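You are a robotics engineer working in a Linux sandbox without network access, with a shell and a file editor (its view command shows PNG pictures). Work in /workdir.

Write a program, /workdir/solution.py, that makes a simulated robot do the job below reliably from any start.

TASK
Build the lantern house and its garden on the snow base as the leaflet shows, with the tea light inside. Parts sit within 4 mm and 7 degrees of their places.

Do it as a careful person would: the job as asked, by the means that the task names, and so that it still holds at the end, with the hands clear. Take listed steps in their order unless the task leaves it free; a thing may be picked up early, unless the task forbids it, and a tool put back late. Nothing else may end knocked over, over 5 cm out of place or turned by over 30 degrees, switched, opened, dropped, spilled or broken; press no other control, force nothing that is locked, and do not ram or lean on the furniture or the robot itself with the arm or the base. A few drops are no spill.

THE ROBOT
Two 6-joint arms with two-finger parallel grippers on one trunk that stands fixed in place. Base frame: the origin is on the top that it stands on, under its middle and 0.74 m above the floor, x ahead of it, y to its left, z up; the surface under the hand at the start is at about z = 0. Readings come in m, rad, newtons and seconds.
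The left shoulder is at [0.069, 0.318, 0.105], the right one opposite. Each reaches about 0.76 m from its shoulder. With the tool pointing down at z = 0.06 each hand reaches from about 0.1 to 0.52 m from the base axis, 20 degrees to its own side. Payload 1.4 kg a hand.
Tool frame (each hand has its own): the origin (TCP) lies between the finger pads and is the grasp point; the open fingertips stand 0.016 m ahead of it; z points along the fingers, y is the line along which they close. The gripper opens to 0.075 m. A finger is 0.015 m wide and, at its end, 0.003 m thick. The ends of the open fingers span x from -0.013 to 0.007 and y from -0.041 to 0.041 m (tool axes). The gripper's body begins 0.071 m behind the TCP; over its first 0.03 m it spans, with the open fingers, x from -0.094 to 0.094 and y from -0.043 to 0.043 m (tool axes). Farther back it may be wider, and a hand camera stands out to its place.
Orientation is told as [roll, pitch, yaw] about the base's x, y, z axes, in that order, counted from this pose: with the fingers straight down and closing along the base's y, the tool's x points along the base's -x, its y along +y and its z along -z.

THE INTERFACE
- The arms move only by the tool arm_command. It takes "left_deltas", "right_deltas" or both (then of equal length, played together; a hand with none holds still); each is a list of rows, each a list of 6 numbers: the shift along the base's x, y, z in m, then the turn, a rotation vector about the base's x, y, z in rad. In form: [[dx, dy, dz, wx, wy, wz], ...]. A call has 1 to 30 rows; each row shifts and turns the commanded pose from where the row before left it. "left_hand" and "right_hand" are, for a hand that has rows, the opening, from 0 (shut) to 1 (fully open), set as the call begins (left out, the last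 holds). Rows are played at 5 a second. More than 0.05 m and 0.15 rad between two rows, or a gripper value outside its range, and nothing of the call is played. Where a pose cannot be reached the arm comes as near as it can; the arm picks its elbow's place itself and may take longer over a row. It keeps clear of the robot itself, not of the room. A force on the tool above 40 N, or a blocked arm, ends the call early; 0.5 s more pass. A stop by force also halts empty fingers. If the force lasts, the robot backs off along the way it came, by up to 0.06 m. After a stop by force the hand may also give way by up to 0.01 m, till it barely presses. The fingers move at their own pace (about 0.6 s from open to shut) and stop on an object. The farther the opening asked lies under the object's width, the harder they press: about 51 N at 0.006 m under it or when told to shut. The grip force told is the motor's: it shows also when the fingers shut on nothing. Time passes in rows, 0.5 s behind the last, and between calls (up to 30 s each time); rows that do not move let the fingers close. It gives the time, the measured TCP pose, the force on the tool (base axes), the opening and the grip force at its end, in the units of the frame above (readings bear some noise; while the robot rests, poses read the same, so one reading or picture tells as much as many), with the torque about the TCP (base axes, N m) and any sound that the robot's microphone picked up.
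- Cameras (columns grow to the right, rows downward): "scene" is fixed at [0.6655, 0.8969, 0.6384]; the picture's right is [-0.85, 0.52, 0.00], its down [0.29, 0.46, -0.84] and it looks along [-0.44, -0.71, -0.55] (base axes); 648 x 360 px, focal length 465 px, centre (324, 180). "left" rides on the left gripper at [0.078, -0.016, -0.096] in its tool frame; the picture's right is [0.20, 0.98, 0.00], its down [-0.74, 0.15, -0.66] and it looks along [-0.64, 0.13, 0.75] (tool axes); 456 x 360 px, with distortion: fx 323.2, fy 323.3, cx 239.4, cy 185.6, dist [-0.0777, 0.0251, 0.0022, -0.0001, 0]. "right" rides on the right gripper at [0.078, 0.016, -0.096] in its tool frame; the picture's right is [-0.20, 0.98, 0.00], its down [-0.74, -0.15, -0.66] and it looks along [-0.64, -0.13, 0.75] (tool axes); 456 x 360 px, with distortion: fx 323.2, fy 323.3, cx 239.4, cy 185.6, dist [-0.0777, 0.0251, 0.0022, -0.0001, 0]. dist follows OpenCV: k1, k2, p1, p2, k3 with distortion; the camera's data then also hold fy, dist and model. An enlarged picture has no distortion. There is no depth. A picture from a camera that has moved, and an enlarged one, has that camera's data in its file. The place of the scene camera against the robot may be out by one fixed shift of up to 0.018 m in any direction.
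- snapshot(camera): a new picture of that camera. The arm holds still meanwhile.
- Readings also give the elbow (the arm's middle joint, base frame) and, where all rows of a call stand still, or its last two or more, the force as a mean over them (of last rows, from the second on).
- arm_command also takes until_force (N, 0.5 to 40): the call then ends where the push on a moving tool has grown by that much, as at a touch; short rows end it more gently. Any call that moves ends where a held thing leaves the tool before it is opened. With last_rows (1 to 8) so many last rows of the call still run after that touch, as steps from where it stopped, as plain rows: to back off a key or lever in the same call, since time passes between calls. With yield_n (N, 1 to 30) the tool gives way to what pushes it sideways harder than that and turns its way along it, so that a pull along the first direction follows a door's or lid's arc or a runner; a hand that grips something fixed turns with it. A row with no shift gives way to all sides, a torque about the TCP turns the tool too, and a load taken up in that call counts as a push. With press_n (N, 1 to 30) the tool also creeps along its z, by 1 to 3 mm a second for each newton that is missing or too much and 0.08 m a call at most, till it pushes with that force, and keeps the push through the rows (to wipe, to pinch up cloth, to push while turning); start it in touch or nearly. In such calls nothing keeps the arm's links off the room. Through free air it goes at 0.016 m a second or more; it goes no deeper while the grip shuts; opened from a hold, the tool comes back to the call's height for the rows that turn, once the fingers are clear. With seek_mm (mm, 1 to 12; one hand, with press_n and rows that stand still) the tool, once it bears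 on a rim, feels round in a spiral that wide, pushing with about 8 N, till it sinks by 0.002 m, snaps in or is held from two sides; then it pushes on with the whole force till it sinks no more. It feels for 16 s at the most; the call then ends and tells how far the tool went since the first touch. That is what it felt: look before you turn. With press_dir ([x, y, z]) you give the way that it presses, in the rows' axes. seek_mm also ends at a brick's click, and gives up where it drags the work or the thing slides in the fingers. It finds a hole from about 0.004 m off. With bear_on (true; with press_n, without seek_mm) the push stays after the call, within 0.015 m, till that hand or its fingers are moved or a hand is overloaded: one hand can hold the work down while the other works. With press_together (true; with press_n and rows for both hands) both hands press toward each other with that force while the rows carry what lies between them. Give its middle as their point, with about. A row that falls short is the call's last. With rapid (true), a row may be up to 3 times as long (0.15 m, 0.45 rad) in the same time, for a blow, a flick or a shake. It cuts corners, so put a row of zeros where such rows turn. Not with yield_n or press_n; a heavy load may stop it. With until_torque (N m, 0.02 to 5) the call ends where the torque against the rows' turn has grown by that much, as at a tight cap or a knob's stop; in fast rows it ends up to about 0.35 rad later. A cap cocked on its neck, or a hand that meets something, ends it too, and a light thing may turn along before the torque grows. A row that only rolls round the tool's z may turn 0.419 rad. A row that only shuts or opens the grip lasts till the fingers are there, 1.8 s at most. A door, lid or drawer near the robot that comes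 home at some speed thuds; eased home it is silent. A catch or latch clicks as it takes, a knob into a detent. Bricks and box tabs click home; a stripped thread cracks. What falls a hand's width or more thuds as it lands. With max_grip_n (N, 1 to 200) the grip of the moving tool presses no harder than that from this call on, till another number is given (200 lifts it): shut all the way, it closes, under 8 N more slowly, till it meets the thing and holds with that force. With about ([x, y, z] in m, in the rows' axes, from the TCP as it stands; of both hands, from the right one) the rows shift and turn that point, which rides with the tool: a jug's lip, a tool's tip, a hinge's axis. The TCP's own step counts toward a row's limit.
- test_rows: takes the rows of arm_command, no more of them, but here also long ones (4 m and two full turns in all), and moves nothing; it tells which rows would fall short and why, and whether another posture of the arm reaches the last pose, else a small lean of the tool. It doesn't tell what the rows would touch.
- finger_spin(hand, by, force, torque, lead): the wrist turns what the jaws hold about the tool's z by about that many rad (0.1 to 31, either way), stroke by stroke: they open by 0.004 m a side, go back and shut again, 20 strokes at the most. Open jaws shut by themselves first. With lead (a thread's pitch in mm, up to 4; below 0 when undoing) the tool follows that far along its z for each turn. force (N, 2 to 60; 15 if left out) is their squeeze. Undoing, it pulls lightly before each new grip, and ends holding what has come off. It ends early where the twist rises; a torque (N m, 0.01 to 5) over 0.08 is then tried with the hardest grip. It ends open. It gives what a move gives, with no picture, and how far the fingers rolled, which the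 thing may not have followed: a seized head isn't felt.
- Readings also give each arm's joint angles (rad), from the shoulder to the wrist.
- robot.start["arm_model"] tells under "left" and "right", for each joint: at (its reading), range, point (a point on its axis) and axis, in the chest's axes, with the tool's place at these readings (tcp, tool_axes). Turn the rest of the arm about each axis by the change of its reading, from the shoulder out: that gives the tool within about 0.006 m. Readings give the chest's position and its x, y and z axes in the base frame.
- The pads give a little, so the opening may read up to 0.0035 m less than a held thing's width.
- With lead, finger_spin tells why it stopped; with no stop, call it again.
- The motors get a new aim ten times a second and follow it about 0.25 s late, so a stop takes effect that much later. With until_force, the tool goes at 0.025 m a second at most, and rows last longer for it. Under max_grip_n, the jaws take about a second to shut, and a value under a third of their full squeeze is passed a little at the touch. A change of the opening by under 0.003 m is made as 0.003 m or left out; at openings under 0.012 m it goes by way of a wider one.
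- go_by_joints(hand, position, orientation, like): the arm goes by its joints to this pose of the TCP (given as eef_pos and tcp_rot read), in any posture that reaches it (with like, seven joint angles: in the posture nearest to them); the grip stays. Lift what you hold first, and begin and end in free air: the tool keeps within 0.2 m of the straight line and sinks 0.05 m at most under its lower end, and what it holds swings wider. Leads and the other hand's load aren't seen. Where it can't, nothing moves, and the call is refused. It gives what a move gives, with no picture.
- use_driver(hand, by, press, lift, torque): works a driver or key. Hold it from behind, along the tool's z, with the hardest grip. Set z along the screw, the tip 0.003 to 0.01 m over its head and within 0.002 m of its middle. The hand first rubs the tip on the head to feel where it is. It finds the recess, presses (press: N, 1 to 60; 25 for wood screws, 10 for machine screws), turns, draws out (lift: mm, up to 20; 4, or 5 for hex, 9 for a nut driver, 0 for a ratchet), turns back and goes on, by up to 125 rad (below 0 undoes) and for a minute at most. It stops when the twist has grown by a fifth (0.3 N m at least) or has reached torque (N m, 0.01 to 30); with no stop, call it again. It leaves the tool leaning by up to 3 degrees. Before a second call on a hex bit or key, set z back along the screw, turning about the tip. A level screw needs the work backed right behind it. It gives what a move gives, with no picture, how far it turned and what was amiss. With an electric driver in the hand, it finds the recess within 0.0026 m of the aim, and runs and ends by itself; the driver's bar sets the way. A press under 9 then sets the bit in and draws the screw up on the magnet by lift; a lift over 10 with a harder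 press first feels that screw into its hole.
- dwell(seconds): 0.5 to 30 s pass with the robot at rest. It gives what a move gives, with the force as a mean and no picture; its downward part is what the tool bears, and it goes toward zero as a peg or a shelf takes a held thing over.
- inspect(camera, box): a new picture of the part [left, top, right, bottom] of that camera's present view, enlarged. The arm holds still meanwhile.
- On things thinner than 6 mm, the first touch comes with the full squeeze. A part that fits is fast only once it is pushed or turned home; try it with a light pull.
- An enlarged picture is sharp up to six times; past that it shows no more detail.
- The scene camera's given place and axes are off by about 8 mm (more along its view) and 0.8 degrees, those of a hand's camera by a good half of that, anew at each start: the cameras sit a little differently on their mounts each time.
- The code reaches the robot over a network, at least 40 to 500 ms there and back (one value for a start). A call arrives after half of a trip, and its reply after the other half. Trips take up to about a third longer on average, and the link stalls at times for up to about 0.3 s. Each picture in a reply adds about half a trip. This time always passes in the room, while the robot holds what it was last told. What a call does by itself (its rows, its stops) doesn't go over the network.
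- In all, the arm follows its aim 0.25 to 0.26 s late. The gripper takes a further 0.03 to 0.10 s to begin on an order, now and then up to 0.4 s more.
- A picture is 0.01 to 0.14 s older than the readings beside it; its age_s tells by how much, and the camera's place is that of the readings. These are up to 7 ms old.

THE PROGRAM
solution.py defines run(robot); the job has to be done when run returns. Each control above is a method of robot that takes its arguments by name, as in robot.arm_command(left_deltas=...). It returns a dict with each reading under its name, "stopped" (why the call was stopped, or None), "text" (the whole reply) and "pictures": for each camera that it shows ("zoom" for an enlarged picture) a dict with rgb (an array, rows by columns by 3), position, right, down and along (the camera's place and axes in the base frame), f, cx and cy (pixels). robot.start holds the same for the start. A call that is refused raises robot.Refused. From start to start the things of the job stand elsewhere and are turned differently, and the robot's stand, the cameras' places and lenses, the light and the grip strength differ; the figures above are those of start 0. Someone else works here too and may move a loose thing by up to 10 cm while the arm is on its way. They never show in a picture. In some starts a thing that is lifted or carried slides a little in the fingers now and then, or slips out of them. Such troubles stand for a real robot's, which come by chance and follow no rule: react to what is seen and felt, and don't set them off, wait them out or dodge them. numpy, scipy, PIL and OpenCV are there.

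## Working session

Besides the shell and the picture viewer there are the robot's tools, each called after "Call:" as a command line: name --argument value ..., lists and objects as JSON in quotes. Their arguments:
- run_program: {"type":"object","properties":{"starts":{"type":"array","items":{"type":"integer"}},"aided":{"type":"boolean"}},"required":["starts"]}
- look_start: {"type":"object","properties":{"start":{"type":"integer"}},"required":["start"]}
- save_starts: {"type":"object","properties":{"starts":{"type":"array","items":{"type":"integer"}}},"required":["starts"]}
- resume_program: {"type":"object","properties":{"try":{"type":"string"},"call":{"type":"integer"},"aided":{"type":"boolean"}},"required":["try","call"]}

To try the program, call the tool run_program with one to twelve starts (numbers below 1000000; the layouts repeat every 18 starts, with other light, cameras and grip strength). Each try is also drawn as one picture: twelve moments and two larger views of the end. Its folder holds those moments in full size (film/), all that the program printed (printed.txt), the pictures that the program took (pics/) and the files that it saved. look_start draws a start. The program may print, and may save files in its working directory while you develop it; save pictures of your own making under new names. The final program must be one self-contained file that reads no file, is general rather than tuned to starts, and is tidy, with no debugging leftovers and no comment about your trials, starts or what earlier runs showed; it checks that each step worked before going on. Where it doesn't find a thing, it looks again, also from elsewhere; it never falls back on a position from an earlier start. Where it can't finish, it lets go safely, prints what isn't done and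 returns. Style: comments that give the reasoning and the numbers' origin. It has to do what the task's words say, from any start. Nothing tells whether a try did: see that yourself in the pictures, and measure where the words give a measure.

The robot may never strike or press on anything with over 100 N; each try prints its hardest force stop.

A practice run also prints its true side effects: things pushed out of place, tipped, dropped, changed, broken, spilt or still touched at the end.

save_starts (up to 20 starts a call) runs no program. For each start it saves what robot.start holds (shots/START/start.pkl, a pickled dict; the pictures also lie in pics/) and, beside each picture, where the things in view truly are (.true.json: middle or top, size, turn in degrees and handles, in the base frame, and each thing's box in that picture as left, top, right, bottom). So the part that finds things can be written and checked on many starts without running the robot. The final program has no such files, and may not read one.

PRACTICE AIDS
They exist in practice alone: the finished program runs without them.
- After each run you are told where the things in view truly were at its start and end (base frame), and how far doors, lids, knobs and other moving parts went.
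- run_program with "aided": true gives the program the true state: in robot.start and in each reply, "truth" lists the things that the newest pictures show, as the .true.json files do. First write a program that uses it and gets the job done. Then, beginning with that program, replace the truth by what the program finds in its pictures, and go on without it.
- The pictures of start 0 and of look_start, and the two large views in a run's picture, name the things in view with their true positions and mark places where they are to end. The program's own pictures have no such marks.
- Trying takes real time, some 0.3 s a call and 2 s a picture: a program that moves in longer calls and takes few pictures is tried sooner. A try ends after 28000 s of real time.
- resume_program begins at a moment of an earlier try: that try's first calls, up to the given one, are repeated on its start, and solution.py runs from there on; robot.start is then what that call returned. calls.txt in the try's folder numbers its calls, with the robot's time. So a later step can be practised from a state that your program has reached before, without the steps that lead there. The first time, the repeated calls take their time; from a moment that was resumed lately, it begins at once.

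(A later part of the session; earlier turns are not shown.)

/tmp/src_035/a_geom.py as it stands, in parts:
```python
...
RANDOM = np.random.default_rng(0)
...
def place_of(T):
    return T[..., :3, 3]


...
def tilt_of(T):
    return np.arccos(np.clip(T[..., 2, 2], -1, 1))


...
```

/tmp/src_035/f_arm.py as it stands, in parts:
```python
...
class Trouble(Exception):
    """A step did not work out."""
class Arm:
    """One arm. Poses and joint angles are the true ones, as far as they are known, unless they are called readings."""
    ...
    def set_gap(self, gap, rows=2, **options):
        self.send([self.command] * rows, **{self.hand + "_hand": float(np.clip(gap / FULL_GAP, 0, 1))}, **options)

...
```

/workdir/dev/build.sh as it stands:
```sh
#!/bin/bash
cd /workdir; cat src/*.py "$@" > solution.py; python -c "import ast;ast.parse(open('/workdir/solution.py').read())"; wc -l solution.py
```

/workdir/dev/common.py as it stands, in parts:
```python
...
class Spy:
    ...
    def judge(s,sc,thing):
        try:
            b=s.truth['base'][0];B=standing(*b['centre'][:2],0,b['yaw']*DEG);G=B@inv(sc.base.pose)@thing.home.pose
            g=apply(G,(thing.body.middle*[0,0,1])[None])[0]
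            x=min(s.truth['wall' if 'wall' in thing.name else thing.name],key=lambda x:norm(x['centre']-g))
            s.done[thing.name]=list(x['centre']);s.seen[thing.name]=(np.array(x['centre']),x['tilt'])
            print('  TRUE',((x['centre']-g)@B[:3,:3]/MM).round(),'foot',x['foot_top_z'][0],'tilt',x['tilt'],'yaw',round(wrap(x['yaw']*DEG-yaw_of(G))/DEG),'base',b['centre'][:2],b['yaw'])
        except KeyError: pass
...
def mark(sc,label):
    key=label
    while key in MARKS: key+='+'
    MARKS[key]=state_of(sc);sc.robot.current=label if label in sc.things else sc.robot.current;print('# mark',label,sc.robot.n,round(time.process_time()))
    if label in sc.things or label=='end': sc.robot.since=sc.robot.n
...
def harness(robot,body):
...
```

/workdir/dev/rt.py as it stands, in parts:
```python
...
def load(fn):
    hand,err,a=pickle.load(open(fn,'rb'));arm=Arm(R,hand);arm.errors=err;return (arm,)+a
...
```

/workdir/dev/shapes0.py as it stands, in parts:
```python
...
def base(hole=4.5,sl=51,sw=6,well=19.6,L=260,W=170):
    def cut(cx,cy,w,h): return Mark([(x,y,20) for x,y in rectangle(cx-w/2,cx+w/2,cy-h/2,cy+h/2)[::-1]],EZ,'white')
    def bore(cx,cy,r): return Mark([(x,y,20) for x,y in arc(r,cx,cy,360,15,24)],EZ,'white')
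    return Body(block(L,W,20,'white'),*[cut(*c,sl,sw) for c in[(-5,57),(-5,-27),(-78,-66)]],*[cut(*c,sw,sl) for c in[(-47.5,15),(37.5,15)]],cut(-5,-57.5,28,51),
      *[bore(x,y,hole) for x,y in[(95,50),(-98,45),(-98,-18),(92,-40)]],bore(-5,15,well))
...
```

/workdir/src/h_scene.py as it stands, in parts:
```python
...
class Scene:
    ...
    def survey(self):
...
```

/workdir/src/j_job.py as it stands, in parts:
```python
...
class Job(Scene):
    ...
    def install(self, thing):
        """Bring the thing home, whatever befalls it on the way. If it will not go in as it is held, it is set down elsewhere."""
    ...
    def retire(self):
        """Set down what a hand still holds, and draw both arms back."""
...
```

```bash
cd /workdir; cat src/e_vision.py; cat dev/sum.py; cat dev/blob.py; cat dev/ed.py
```

```text
# ---------------------------------------------------------------- pictures

FAINT_EDGE = 0.03                                        # change of colour a pixel, against the colour, of a faint edge
SHADE = np.float32([1, -0.04, 0.07])
EDGE_BIAS = 0.4 * MM                                     # chamfers and shade move an outline by this much
EDGE_NOISE = 1.0                                         # pixels; generous, as neighbouring edge points err alike


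def likeness(tones, paint, upward=0.0):
    """How well (0 to 1) each tone agrees with a paint, or with its own row of paints.

    The less a face points upward, the darker it may be; shade is warm, as it is lit by the oak top.
    """
    paint = np.asarray(paint, np.float32)
    miss = tones - paint[..., :3]
    shade = np.clip(-miss[..., 0], 0, 1 - 0.7 * np.float32(upward))
    miss = (miss + shade[..., None] * SHADE) / paint[..., [3, 4, 4]]
    return np.exp(-dot(miss, miss) / 4)


def sample(image, pixels, outside=None):
    """The image's values at pixels (... x 2) that need not be whole."""
    flat = np.reshape(pixels, (-1, 2))
    grid = np.zeros((len(flat) // 512 + 1, 512, 2), np.float32)
    grid.reshape(-1, 2)[:len(flat)] = flat
    values = cv2.remap(image, grid, None, cv2.INTER_LINEAR, borderValue=outside or 0,
                       borderMode=cv2.BORDER_REPLICATE if outside is None else cv2.BORDER_CONSTANT)
    return values.reshape((-1,) + image.shape[2:])[:len(flat)].reshape(np.shape(pixels)[:-1] + image.shape[2:])


class Lens:
    def __init__(self, data):
        self.focal = np.array([data["f"], data.get("fy") or data["f"]])
        self.centre = np.array([data["cx"], data["cy"]])
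        self.distortion = np.zeros(5) if data.get("dist") is None else np.array(data["dist"])
        self.size = np.array(np.shape(data["rgb"])[1::-1])

    def bend(self, xy):
        k1, k2, p1, p2, _ = self.distortion
        x, y = xy[..., 0], xy[..., 1]
        r2 = x * x + y * y
        grow = 1 + k1 * r2 + k2 * r2 * r2
        return np.stack([x * grow + 2 * p1 * x * y + p2 * (r2 + 2 * x * x), y * grow + p1 * (r2 + 2 * y * y) + 2 * p2 * x * y], -1)

    def pixels(self, seen):
        """Pixels of points given in the camera's frame."""
        return self.bend(np.clip(seen[..., :2] / np.maximum(seen[..., 2:], MM), -3, 3)) * self.focal + self.centre

    def rays(self, pixels):
        xy = bent = (pixels - self.centre) / self.focal
        for _ in range(3):
            xy = xy + bent - self.bend(xy)
        return np.insert(xy, 2, 1, -1)

    def cover(self, lumps, grow):
        """A mask of the convex lumps with these corners (camera frame), grown by some pixels."""
        mask = np.zeros(self.size[::-1], np.uint8)
        for corners in lumps:
            corners = corners[corners[:, 2] > 0.01]
            if len(corners):
                cv2.fillConvexPoly(mask, cv2.convexHull(np.round(self.pixels(corners)).astype(np.int32)), 1)
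        return cv2.dilate(mask, np.ones((2 * grow + 1,) * 2, np.uint8)).astype(np.float32)


class Picture:
    """`pose` is the camera's; `blind` marks the pixels of the own gripper and `known` those that need no explaining."""

    def __init__(self, data, pose):
        self.lens, self.pose = Lens(data), pose
        self.rgb = np.asarray(data["rgb"], np.float32)
        self.blind = np.zeros(self.rgb.shape[:2], np.float32)
        self.scale_to(self.white())
        self.table = likeness(self.tones, OAK, 1)
        self.known = self.table.copy()

    def scale_to(self, white):
        logs = np.log(self.rgb / white + 0.06).astype(np.float32)
        self.tones = np.dstack([logs.mean(-1), logs[..., 0] - logs[..., 1], logs[..., 2] - logs[..., 1]])

    def balance(self, points):
        """Glare on the oak misleads; where these points of a white top are in view, the lighter ones tell white better."""
        pixels = self.pixels(points)
        pixels = pixels[self.shows(pixels)]
        tones = sample(self.tones, pixels)
        pixels = pixels[(norm(tones[:, 1:]) < 0.2) & (tones[:, 0] > -0.9)]
        if len(pixels) > 10:
            self.scale_to(np.percentile(sample(self.rgb, pixels), 80, 0))

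    def white(self):
        """Exposure and colour cast change from picture to picture; the oak top, or else the lightest spot, tells them."""
        colours = self.rgb[::3, ::3].reshape(-1, 3) + 1
        red, blue = np.log(colours[:, 0] / colours[:, 1]), np.log(colours[:, 2] / colours[:, 1])
        oak = (np.abs(red - blue - 0.55) < 0.2) & (np.abs(red - 0.17) < 0.12) & (colours[:, 1] > 40)
        return np.median(colours[oak], 0) / [0.63, 0.52, 0.39] if oak.mean() > 0.03 else np.percentile(colours, 97, 0)

    def pixels(self, points):
        return self.lens.pixels((points - place_of(self.pose)) @ self.pose[:3, :3])

    def on_level(self, pixels, height):
        """Where the rays through these pixels reach the given height."""
        ray = self.lens.rays(pixels) @ self.pose[:3, :3].T
        return place_of(self.pose) + ray * ((height - self.pose[2, 3]) / np.minimum(ray[..., 2], -0.05))[..., None]

    def shows(self, pixels):
        return sample(self.blind, pixels, outside=1) < 0.01

    def explain(self, lumps, paints=None):
        """Mark the pixels that these convex lumps cover as known, so that a search is not drawn to them.

        With paints, pixels of other colours stay unexplained: they belong to something in front."""
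        at = np.nonzero(self.lens.cover([apply(inv(self.pose), lump) for lump in lumps], 2))
        like = 1 if paints is None else 2 * np.max([likeness(self.tones[at], paint) for paint in paints], 0)
        self.known[at] = np.maximum(self.known[at], np.minimum(like, 1))

    def news(self, pixels, paints):
        """How much these pixels speak for something of these paints that is not yet known."""
        return likeness(sample(self.tones, pixels), paints) * (1 - sample(self.known, pixels, outside=1))


# ---------------------------------------------------------------- fitting a body's edges into pictures

def outward(rows, eye):
    """The direction across each edge, square to the line of sight, that leads out of the body."""
    point, direction, _, _, out = rows.transpose(1, 0, 2)
    across = unit(np.cross(direction, point - eye))
    return across * np.where(dot(across, out) < 0, -1, 1)[:, None]


class Outline:
    """The edges of a body that a picture should show, and where along each one's normal the picture has an edge."""

    def __init__(self, picture, body, T, obstacles, reach, marks=True):
        eye = place_of(inv(T) @ picture.pose)
        point, _, face_a, face_b, _ = body.edges.transpose(1, 0, 2)
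        front_a, front_b = (dot(eye - point, face) > 0 for face in (face_a, face_b))
        crease = front_a & front_b & (dot(face_a, face_b) < 0.5)
        k = np.nonzero(((front_a != front_b) | crease) & (face_b.any(1) | marks))[0]
        k = k[picture.shows(picture.pixels(apply(T, point[k])))]
        lifted = apply(T, point[k] + 0.7 * MM * unit(face_a[k] + face_b[k]))
        k = k[~hidden(place_of(picture.pose), lifted, [(body, T, 0), *obstacles])]
        rows = carried(T, body.edges[k])
        out = outward(rows, place_of(picture.pose))
        a_within = np.where(crease[k], dot(rows[:, 2] - rows[:, 3], out) < 0, front_a[k])
        self.picture, self.points, self.paints, self.creases = picture, point[k], body.edge_paint[k], crease[k]
        self.upward = np.where(a_within[:, None], rows[:, 2:4, 2], rows[:, 3:1:-1, 2])
        self.pixels, self.normals = picture.pixels(rows[:, 0]), unit((out @ picture.pose[:3, :3])[:, :2])
        self.targets, self.plain = self.find(reach)

    def find(self, reach):
        """The likeliest edge within `reach` pixels of each point, and how plain it is (0 to 1)."""
        steps = np.arange(-2 * reach - 6, 2 * reach + 7) / 2
        pixels = self.pixels[:, None] + steps[:, None] * self.normals[:, None]
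        sideways = self.normals[:, None, ::-1] * [1, -1]
        colours = sum(sample(self.picture.rgb, pixels + s * sideways) for s in (-1, 0, 1)) / 3
        smooth = colours[:, :-2] + 2 * colours[:, 1:-1] + colours[:, 2:]
        slope = norm(smooth[:, 2:] - smooth[:, :-2])[:, 3:-3] / 4
        middle, before, after = slope[:, 1:-1], slope[:, :-2], slope[:, 2:]
        contrast = middle / (norm(colours[:, :-12] + colours[:, 12:]) / 2 + 30)
        tones, seen = sample(self.picture.tones, pixels), self.picture.shows(pixels)
        inner, outer = (likeness(tones, self.paints[:, None], self.upward[:, n, None]) for n in (0, 1))
        inner, outer = np.maximum(inner[:, :-12], inner[:, 2:-10]), outer[:, 12:]
        plain = contrast ** 2 / (contrast ** 2 + FAINT_EDGE ** 2) * (0.1 + 0.9 * inner)
        plain *= (middle >= before) & (middle > after) & seen[:, 2:-10] & seen[:, 10:-2]
        beyond = np.where(self.creases[:, None], 0.2 + outer, 1 - 0.6 * outer)
        best = (plain * beyond * contrast ** 0.3 * np.exp(-(steps[6:-6] / reach) ** 2)).argmax(1)
        at = np.arange(len(best)), best
        peak = np.clip((after - before)[at] / np.maximum(2 * middle - before - after, 1e-6)[at] / 4, -0.25, 0.25)
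        return self.pixels + (steps[6:-6][best] + peak)[:, None] * self.normals, plain[at]

    def linearise(self, T, frame):
        """How each edge's miss (pixels) changes with a small step of the pose T in `frame`, and the miss itself."""
        points = apply(T, self.points)
        seen = apply(inv(self.picture.pose), points)
        pull = np.c_[self.normals, -dot(self.normals, seen[:, :2]) / seen[:, 2]] * self.picture.lens.focal[0] / seen[:, 2:]
        pull = pull @ (inv(self.picture.pose) @ frame)[:3, :3]
        return np.c_[pull, np.cross(apply(inv(frame), points), pull)], dot(self.targets - self.picture.pixels(points), self.normals)


class Fit:
    """A pose fitted to edges: of the `expected` edge points, a number (`count`) or share (`support`) were met."""

    def __init__(self, body, T, pictures, doubt, frame=None, reaches=(6, 4, 3, 2, 2), obstacles=(), start=None, zoom=1):
        """T is the pose expected, to within `doubt`: three shifts and three turns about the axes of `frame`.

        Edges are sought within ever fewer pixels, `zoom` times as many at first. Marks lie too close together for that."""
        prior = np.diag(np.asarray(doubt, float) ** -2)
        self.frame = frame = pose(p=apply(T, body.middle[None])[0]) if frame is None else frame
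        self.pose = T if start is None else start
        for reach, factor in zip(reaches, np.geomspace(zoom, 1, len(reaches))):
            marks, reach = reach <= 6 or not body.solids, round(reach * factor)
            self.outlines = [Outline(picture, body, self.pose, obstacles, reach, marks) for picture in pictures]
            plain = np.concatenate([o.plain for o in self.outlines])
            for scale in reach * np.array([0.6, 0.35, 0.25, 0.25]):
                A, miss = (np.concatenate(x) for x in zip(*(o.linearise(self.pose, frame) for o in self.outlines)))
                weight = plain / (1 + (miss / scale) ** 2) ** 2 / EDGE_NOISE ** 2
                self.information = (A.T * weight) @ A
                step = np.linalg.solve(self.information + prior, (A.T * weight) @ miss - prior @ step_in(frame, T, self.pose))
                self.pose = moved(self.pose, step, frame)
        slack = np.maximum(1, EDGE_BIAS * norm(A[:, :3]))
        met = ((plain > 0.3) & (np.abs(miss) < slack))[~np.concatenate([o.creases for o in self.outlines])]
        self.expected, self.count, self.support = len(met), met.sum(), met.sum() / (len(met) + 5)
        self.spread = np.linalg.inv(self.information + prior)

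    def merit(self):
        return self.count * self.support


# ---------------------------------------------------------------- searching pictures for a body

def agreement(pictures, body, poses, depth):
    """For each pose, how far the pictures show the body's paints up to `depth` inside its outline and not outside."""
    total, weight = np.zeros(len(poses)), np.zeros(len(poses))
    point, _, face_a, face_b, _ = body.sketch.transpose(1, 0, 2)
    depths = depth * (0.618 * np.arange(len(point)) % 1)
    for picture in pictures:
        seen = inv(picture.pose) @ poses
        middle = apply(seen, body.middle[None])[:, 0]
        bound = picture.lens.size / 2 + picture.lens.focal * body.radius / np.maximum(middle[:, 2:], 0.05) / 2
        near = np.nonzero((np.abs(picture.lens.pixels(middle) - picture.lens.size / 2) < bound).all(1))[0]
        eye = place_of(inv(seen[near]))
        front_a, front_b = (eye @ face.T > dot(point, face) for face in (face_a, face_b))
        k, j = np.nonzero(front_a != front_b)
        out = outward(body.sketch[j], eye[k]) * (depths[j] + 1.5 * norm(point[j] - eye[k]) / picture.lens.focal[0])[:, None]
        R, p = seen[near, :3, :3][k], seen[near, :3, 3][k]
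        inner, outer = (picture.lens.pixels(np.einsum("nij,nj->ni", R, point[j] + s * out) + p) for s in (-1, 1))
        share = picture.shows(inner) / np.bincount(k)[k]
        value = picture.news(inner, body.sketch_paint[j]) * (1 - 0.95 * picture.news(outer, body.sketch_paint[j]))
        total[near] += np.bincount(k, share * value, len(near))
        weight[near] += np.bincount(k, share, len(near))
    return total / (weight + 0.5)


def guesses(pictures, body, rests, count):
    """Resting poses that lay a random point of the body's skin on a random pixel of that paint."""
    poses = []
    paints, which = np.unique(body.skin_paint, axis=0, return_inverse=True)
    for n, paint in enumerate(paints):
        pixels = [np.stack(combinations(*(np.arange(1, size, 2) for size in p.lens.size)), 1) for p in pictures]
        odds = [p.news(at, paint) ** 3 * p.shows(at) for p, at in zip(pictures, pixels)]
        for picture, at, chance in zip(pictures, pixels, odds):
            share = int(count / len(paints) * np.sqrt(chance.sum()) / (sum(np.sqrt(x.sum()) for x in odds) + 1))
            if share:
                T = turn(2, RANDOM.uniform(0, 2 * np.pi, share)) @ RANDOM.choice(rests, share)
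                point = apply(T, RANDOM.choice(body.skin[which == n, :1], share))[:, 0]
                ground = picture.on_level(RANDOM.choice(at, share, p=chance / chance.sum()), point[:, 2])
                poses.append(pose(p=(ground - point) * LEVEL) @ T)
    return np.vstack(poses + [np.zeros((0, 4, 4))])


def refine(pictures, thing, poses, possible, loose=0.0, keep=4):
    """The best few distinct poses, with their agreement, after shaking the guesses about less and less.

    They stay on their level unless `loose` (rad) allows for cameras that point otherwise than thought.
    """
    body = thing.body
    marks = body.middle + body.radius * np.eye(3)
    for size, count in ((0.3, 48), (0.2, 32), (0.13, 20), (0.08, 12), (0.05, 8), (0.03, 6), (0.015, keep)):
        poses = poses[possible(poses)]
        value = agreement(pictures, body, poses, max(size, 0.1) * body.radius)
        order = np.argsort(-value)[:1000]
        places, best = apply(poses, marks), []
        while len(order) and len(best) < count:
            best.append(order[0])
            twins = apply(poses[order[0]] @ thing.guises, marks)
            order = order[norm(places[order, None] - twins).max(2).min(1) > 0.5 * body.radius]
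        poses, value = poses[best], value[best]
        if count == keep or not len(poses):
            return poses, value
        poses = np.repeat(poses, 900 // count, 0)
        shake = RANDOM.normal(size=(len(poses), 6)) * size * RANDOM.uniform(0.1, 1, (len(poses), 1))
        shake[::900 // count] = 0
        shake *= [body.radius, body.radius, 5 * loose * body.radius, 5 * loose, 5 * loose, 1]
        poses = stepped(poses @ pose(p=body.middle), shake) @ pose(p=-body.middle)
# one line for each part of a run
import sys,re
for d in sys.argv[1:]:
    txt=open(f'/workdir/runs/{d}/printed.txt').read();print('==',d)
    secs=re.split(r'# mark (?!over)',txt)
    print('  survey:',' '.join(l[:60] for l in secs[0].split('\n') if l and not l.startswith(('find','   track'))),'finds',secs[0].count('find '))
    for sec in secs[1:]:
        L=sec.split('\n');plans=[l.split() for l in L if l.startswith('  plan')];true=[l[7:].split(' base')[0] for l in L if 'TRUE' in l]
        odd=[l.strip()[:90] for l in L[1:] if l and not l.startswith(('  ','# ','find')) or 'WATCH' in l or l.startswith('  !') or 'nowatch' in l or 'back' in l]
        print(' %-22s'%L[0],plans and ' '.join(plans[-1][1:]),'| grips',sec.count('  grip'),'dabs',sec.count(' dab '),'wide',sec.count('WIDE'),'|',*true[-1:])
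        for o in odd[:8]: print('        ',o)
# blob.py run label -> /tmp/blob.py ; prints the call number
import sys,pickle,zlib,base64
d=pickle.load(open(f'/workdir/runs/{sys.argv[1]}/marks.pkl','rb'))[sys.argv[2]]
open('/tmp/blob.py','w').write('BLOB=%r\n'%base64.b64encode(zlib.compress(pickle.dumps(d))).decode());print('call',d['n'])
def sub(fn,a,b):
    fn='/workdir/src/'+fn.removesuffix('.py')+'.py';s=open(fn).read();assert s.count(a)==1,(fn,a,s.count(a));open(fn,'w').write(s.replace(a,b))
def between(fn,a,b,new):
    fn='/workdir/src/'+fn.removesuffix('.py')+'.py';s=open(fn).read();assert s.count(a)==1,(fn,a,s.count(a));i=s.index(a);j=s.index(b,i+1) if b else len(s);open(fn,'w').write(s[:i]+new+s[j:])
```

```bash
cd /workdir; ls runs | tail -12; cat > dev/e10.py <<'E'
DROP={}
_play=Arm.play
def _dropping(arm,path,rest=1):
    if arm.load and DROP.pop(arm.load.name,None):
        k=max(1,int(len(path)*RANDOM.uniform(0.05,0.6)))
        _play(arm,path[:k],0);print('DROP',arm.load.name,place_of(arm.load.pose).round(3),arm.robot.n)
        arm.set_gap(arm.gap+0.01,2);arm.set_gap(0,4)
        raise Trouble('emulated slip')
    _play(arm,path,rest)
Arm.play=_dropping
GO_ON=True
def body(sc):
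    if not sc.base.found: sc.survey()
    rng=np.random.default_rng(int(abs(sc.robot.start['right_eef_pos'][0])*1e4+sc.robot.start['pictures']['left']['rgb'].sum()%1000))
    lying=[t.name for t in sc.parts if tilt_of(t.pose)>1]
    names=lying+list(rng.permutation(['tea light','left wall','red gable','star','tall tree','small tree','snowman','fence'])[:2 if lying else 3])
    for n in dict.fromkeys(names):
        t=sc.things[n]
        if n not in lying: DROP[n]=True
        mark(sc,n)
        try: sc.install(t);sc.robot.judge(sc,t);sc.undone.remove(t)
        except Trouble as e: print('TROUBLE',e);sc.retire()
    print('END')
def run(robot): harness(robot,body)
E
dev/build.sh dev/common.py dev/e10.py
```

```text
032_start0
033_start20
033_start23
034_start20
035_start36
035_start38
035_start40
035_start41
035_start45
035_start47
035_start49
035_start51
2450 solution.py
```

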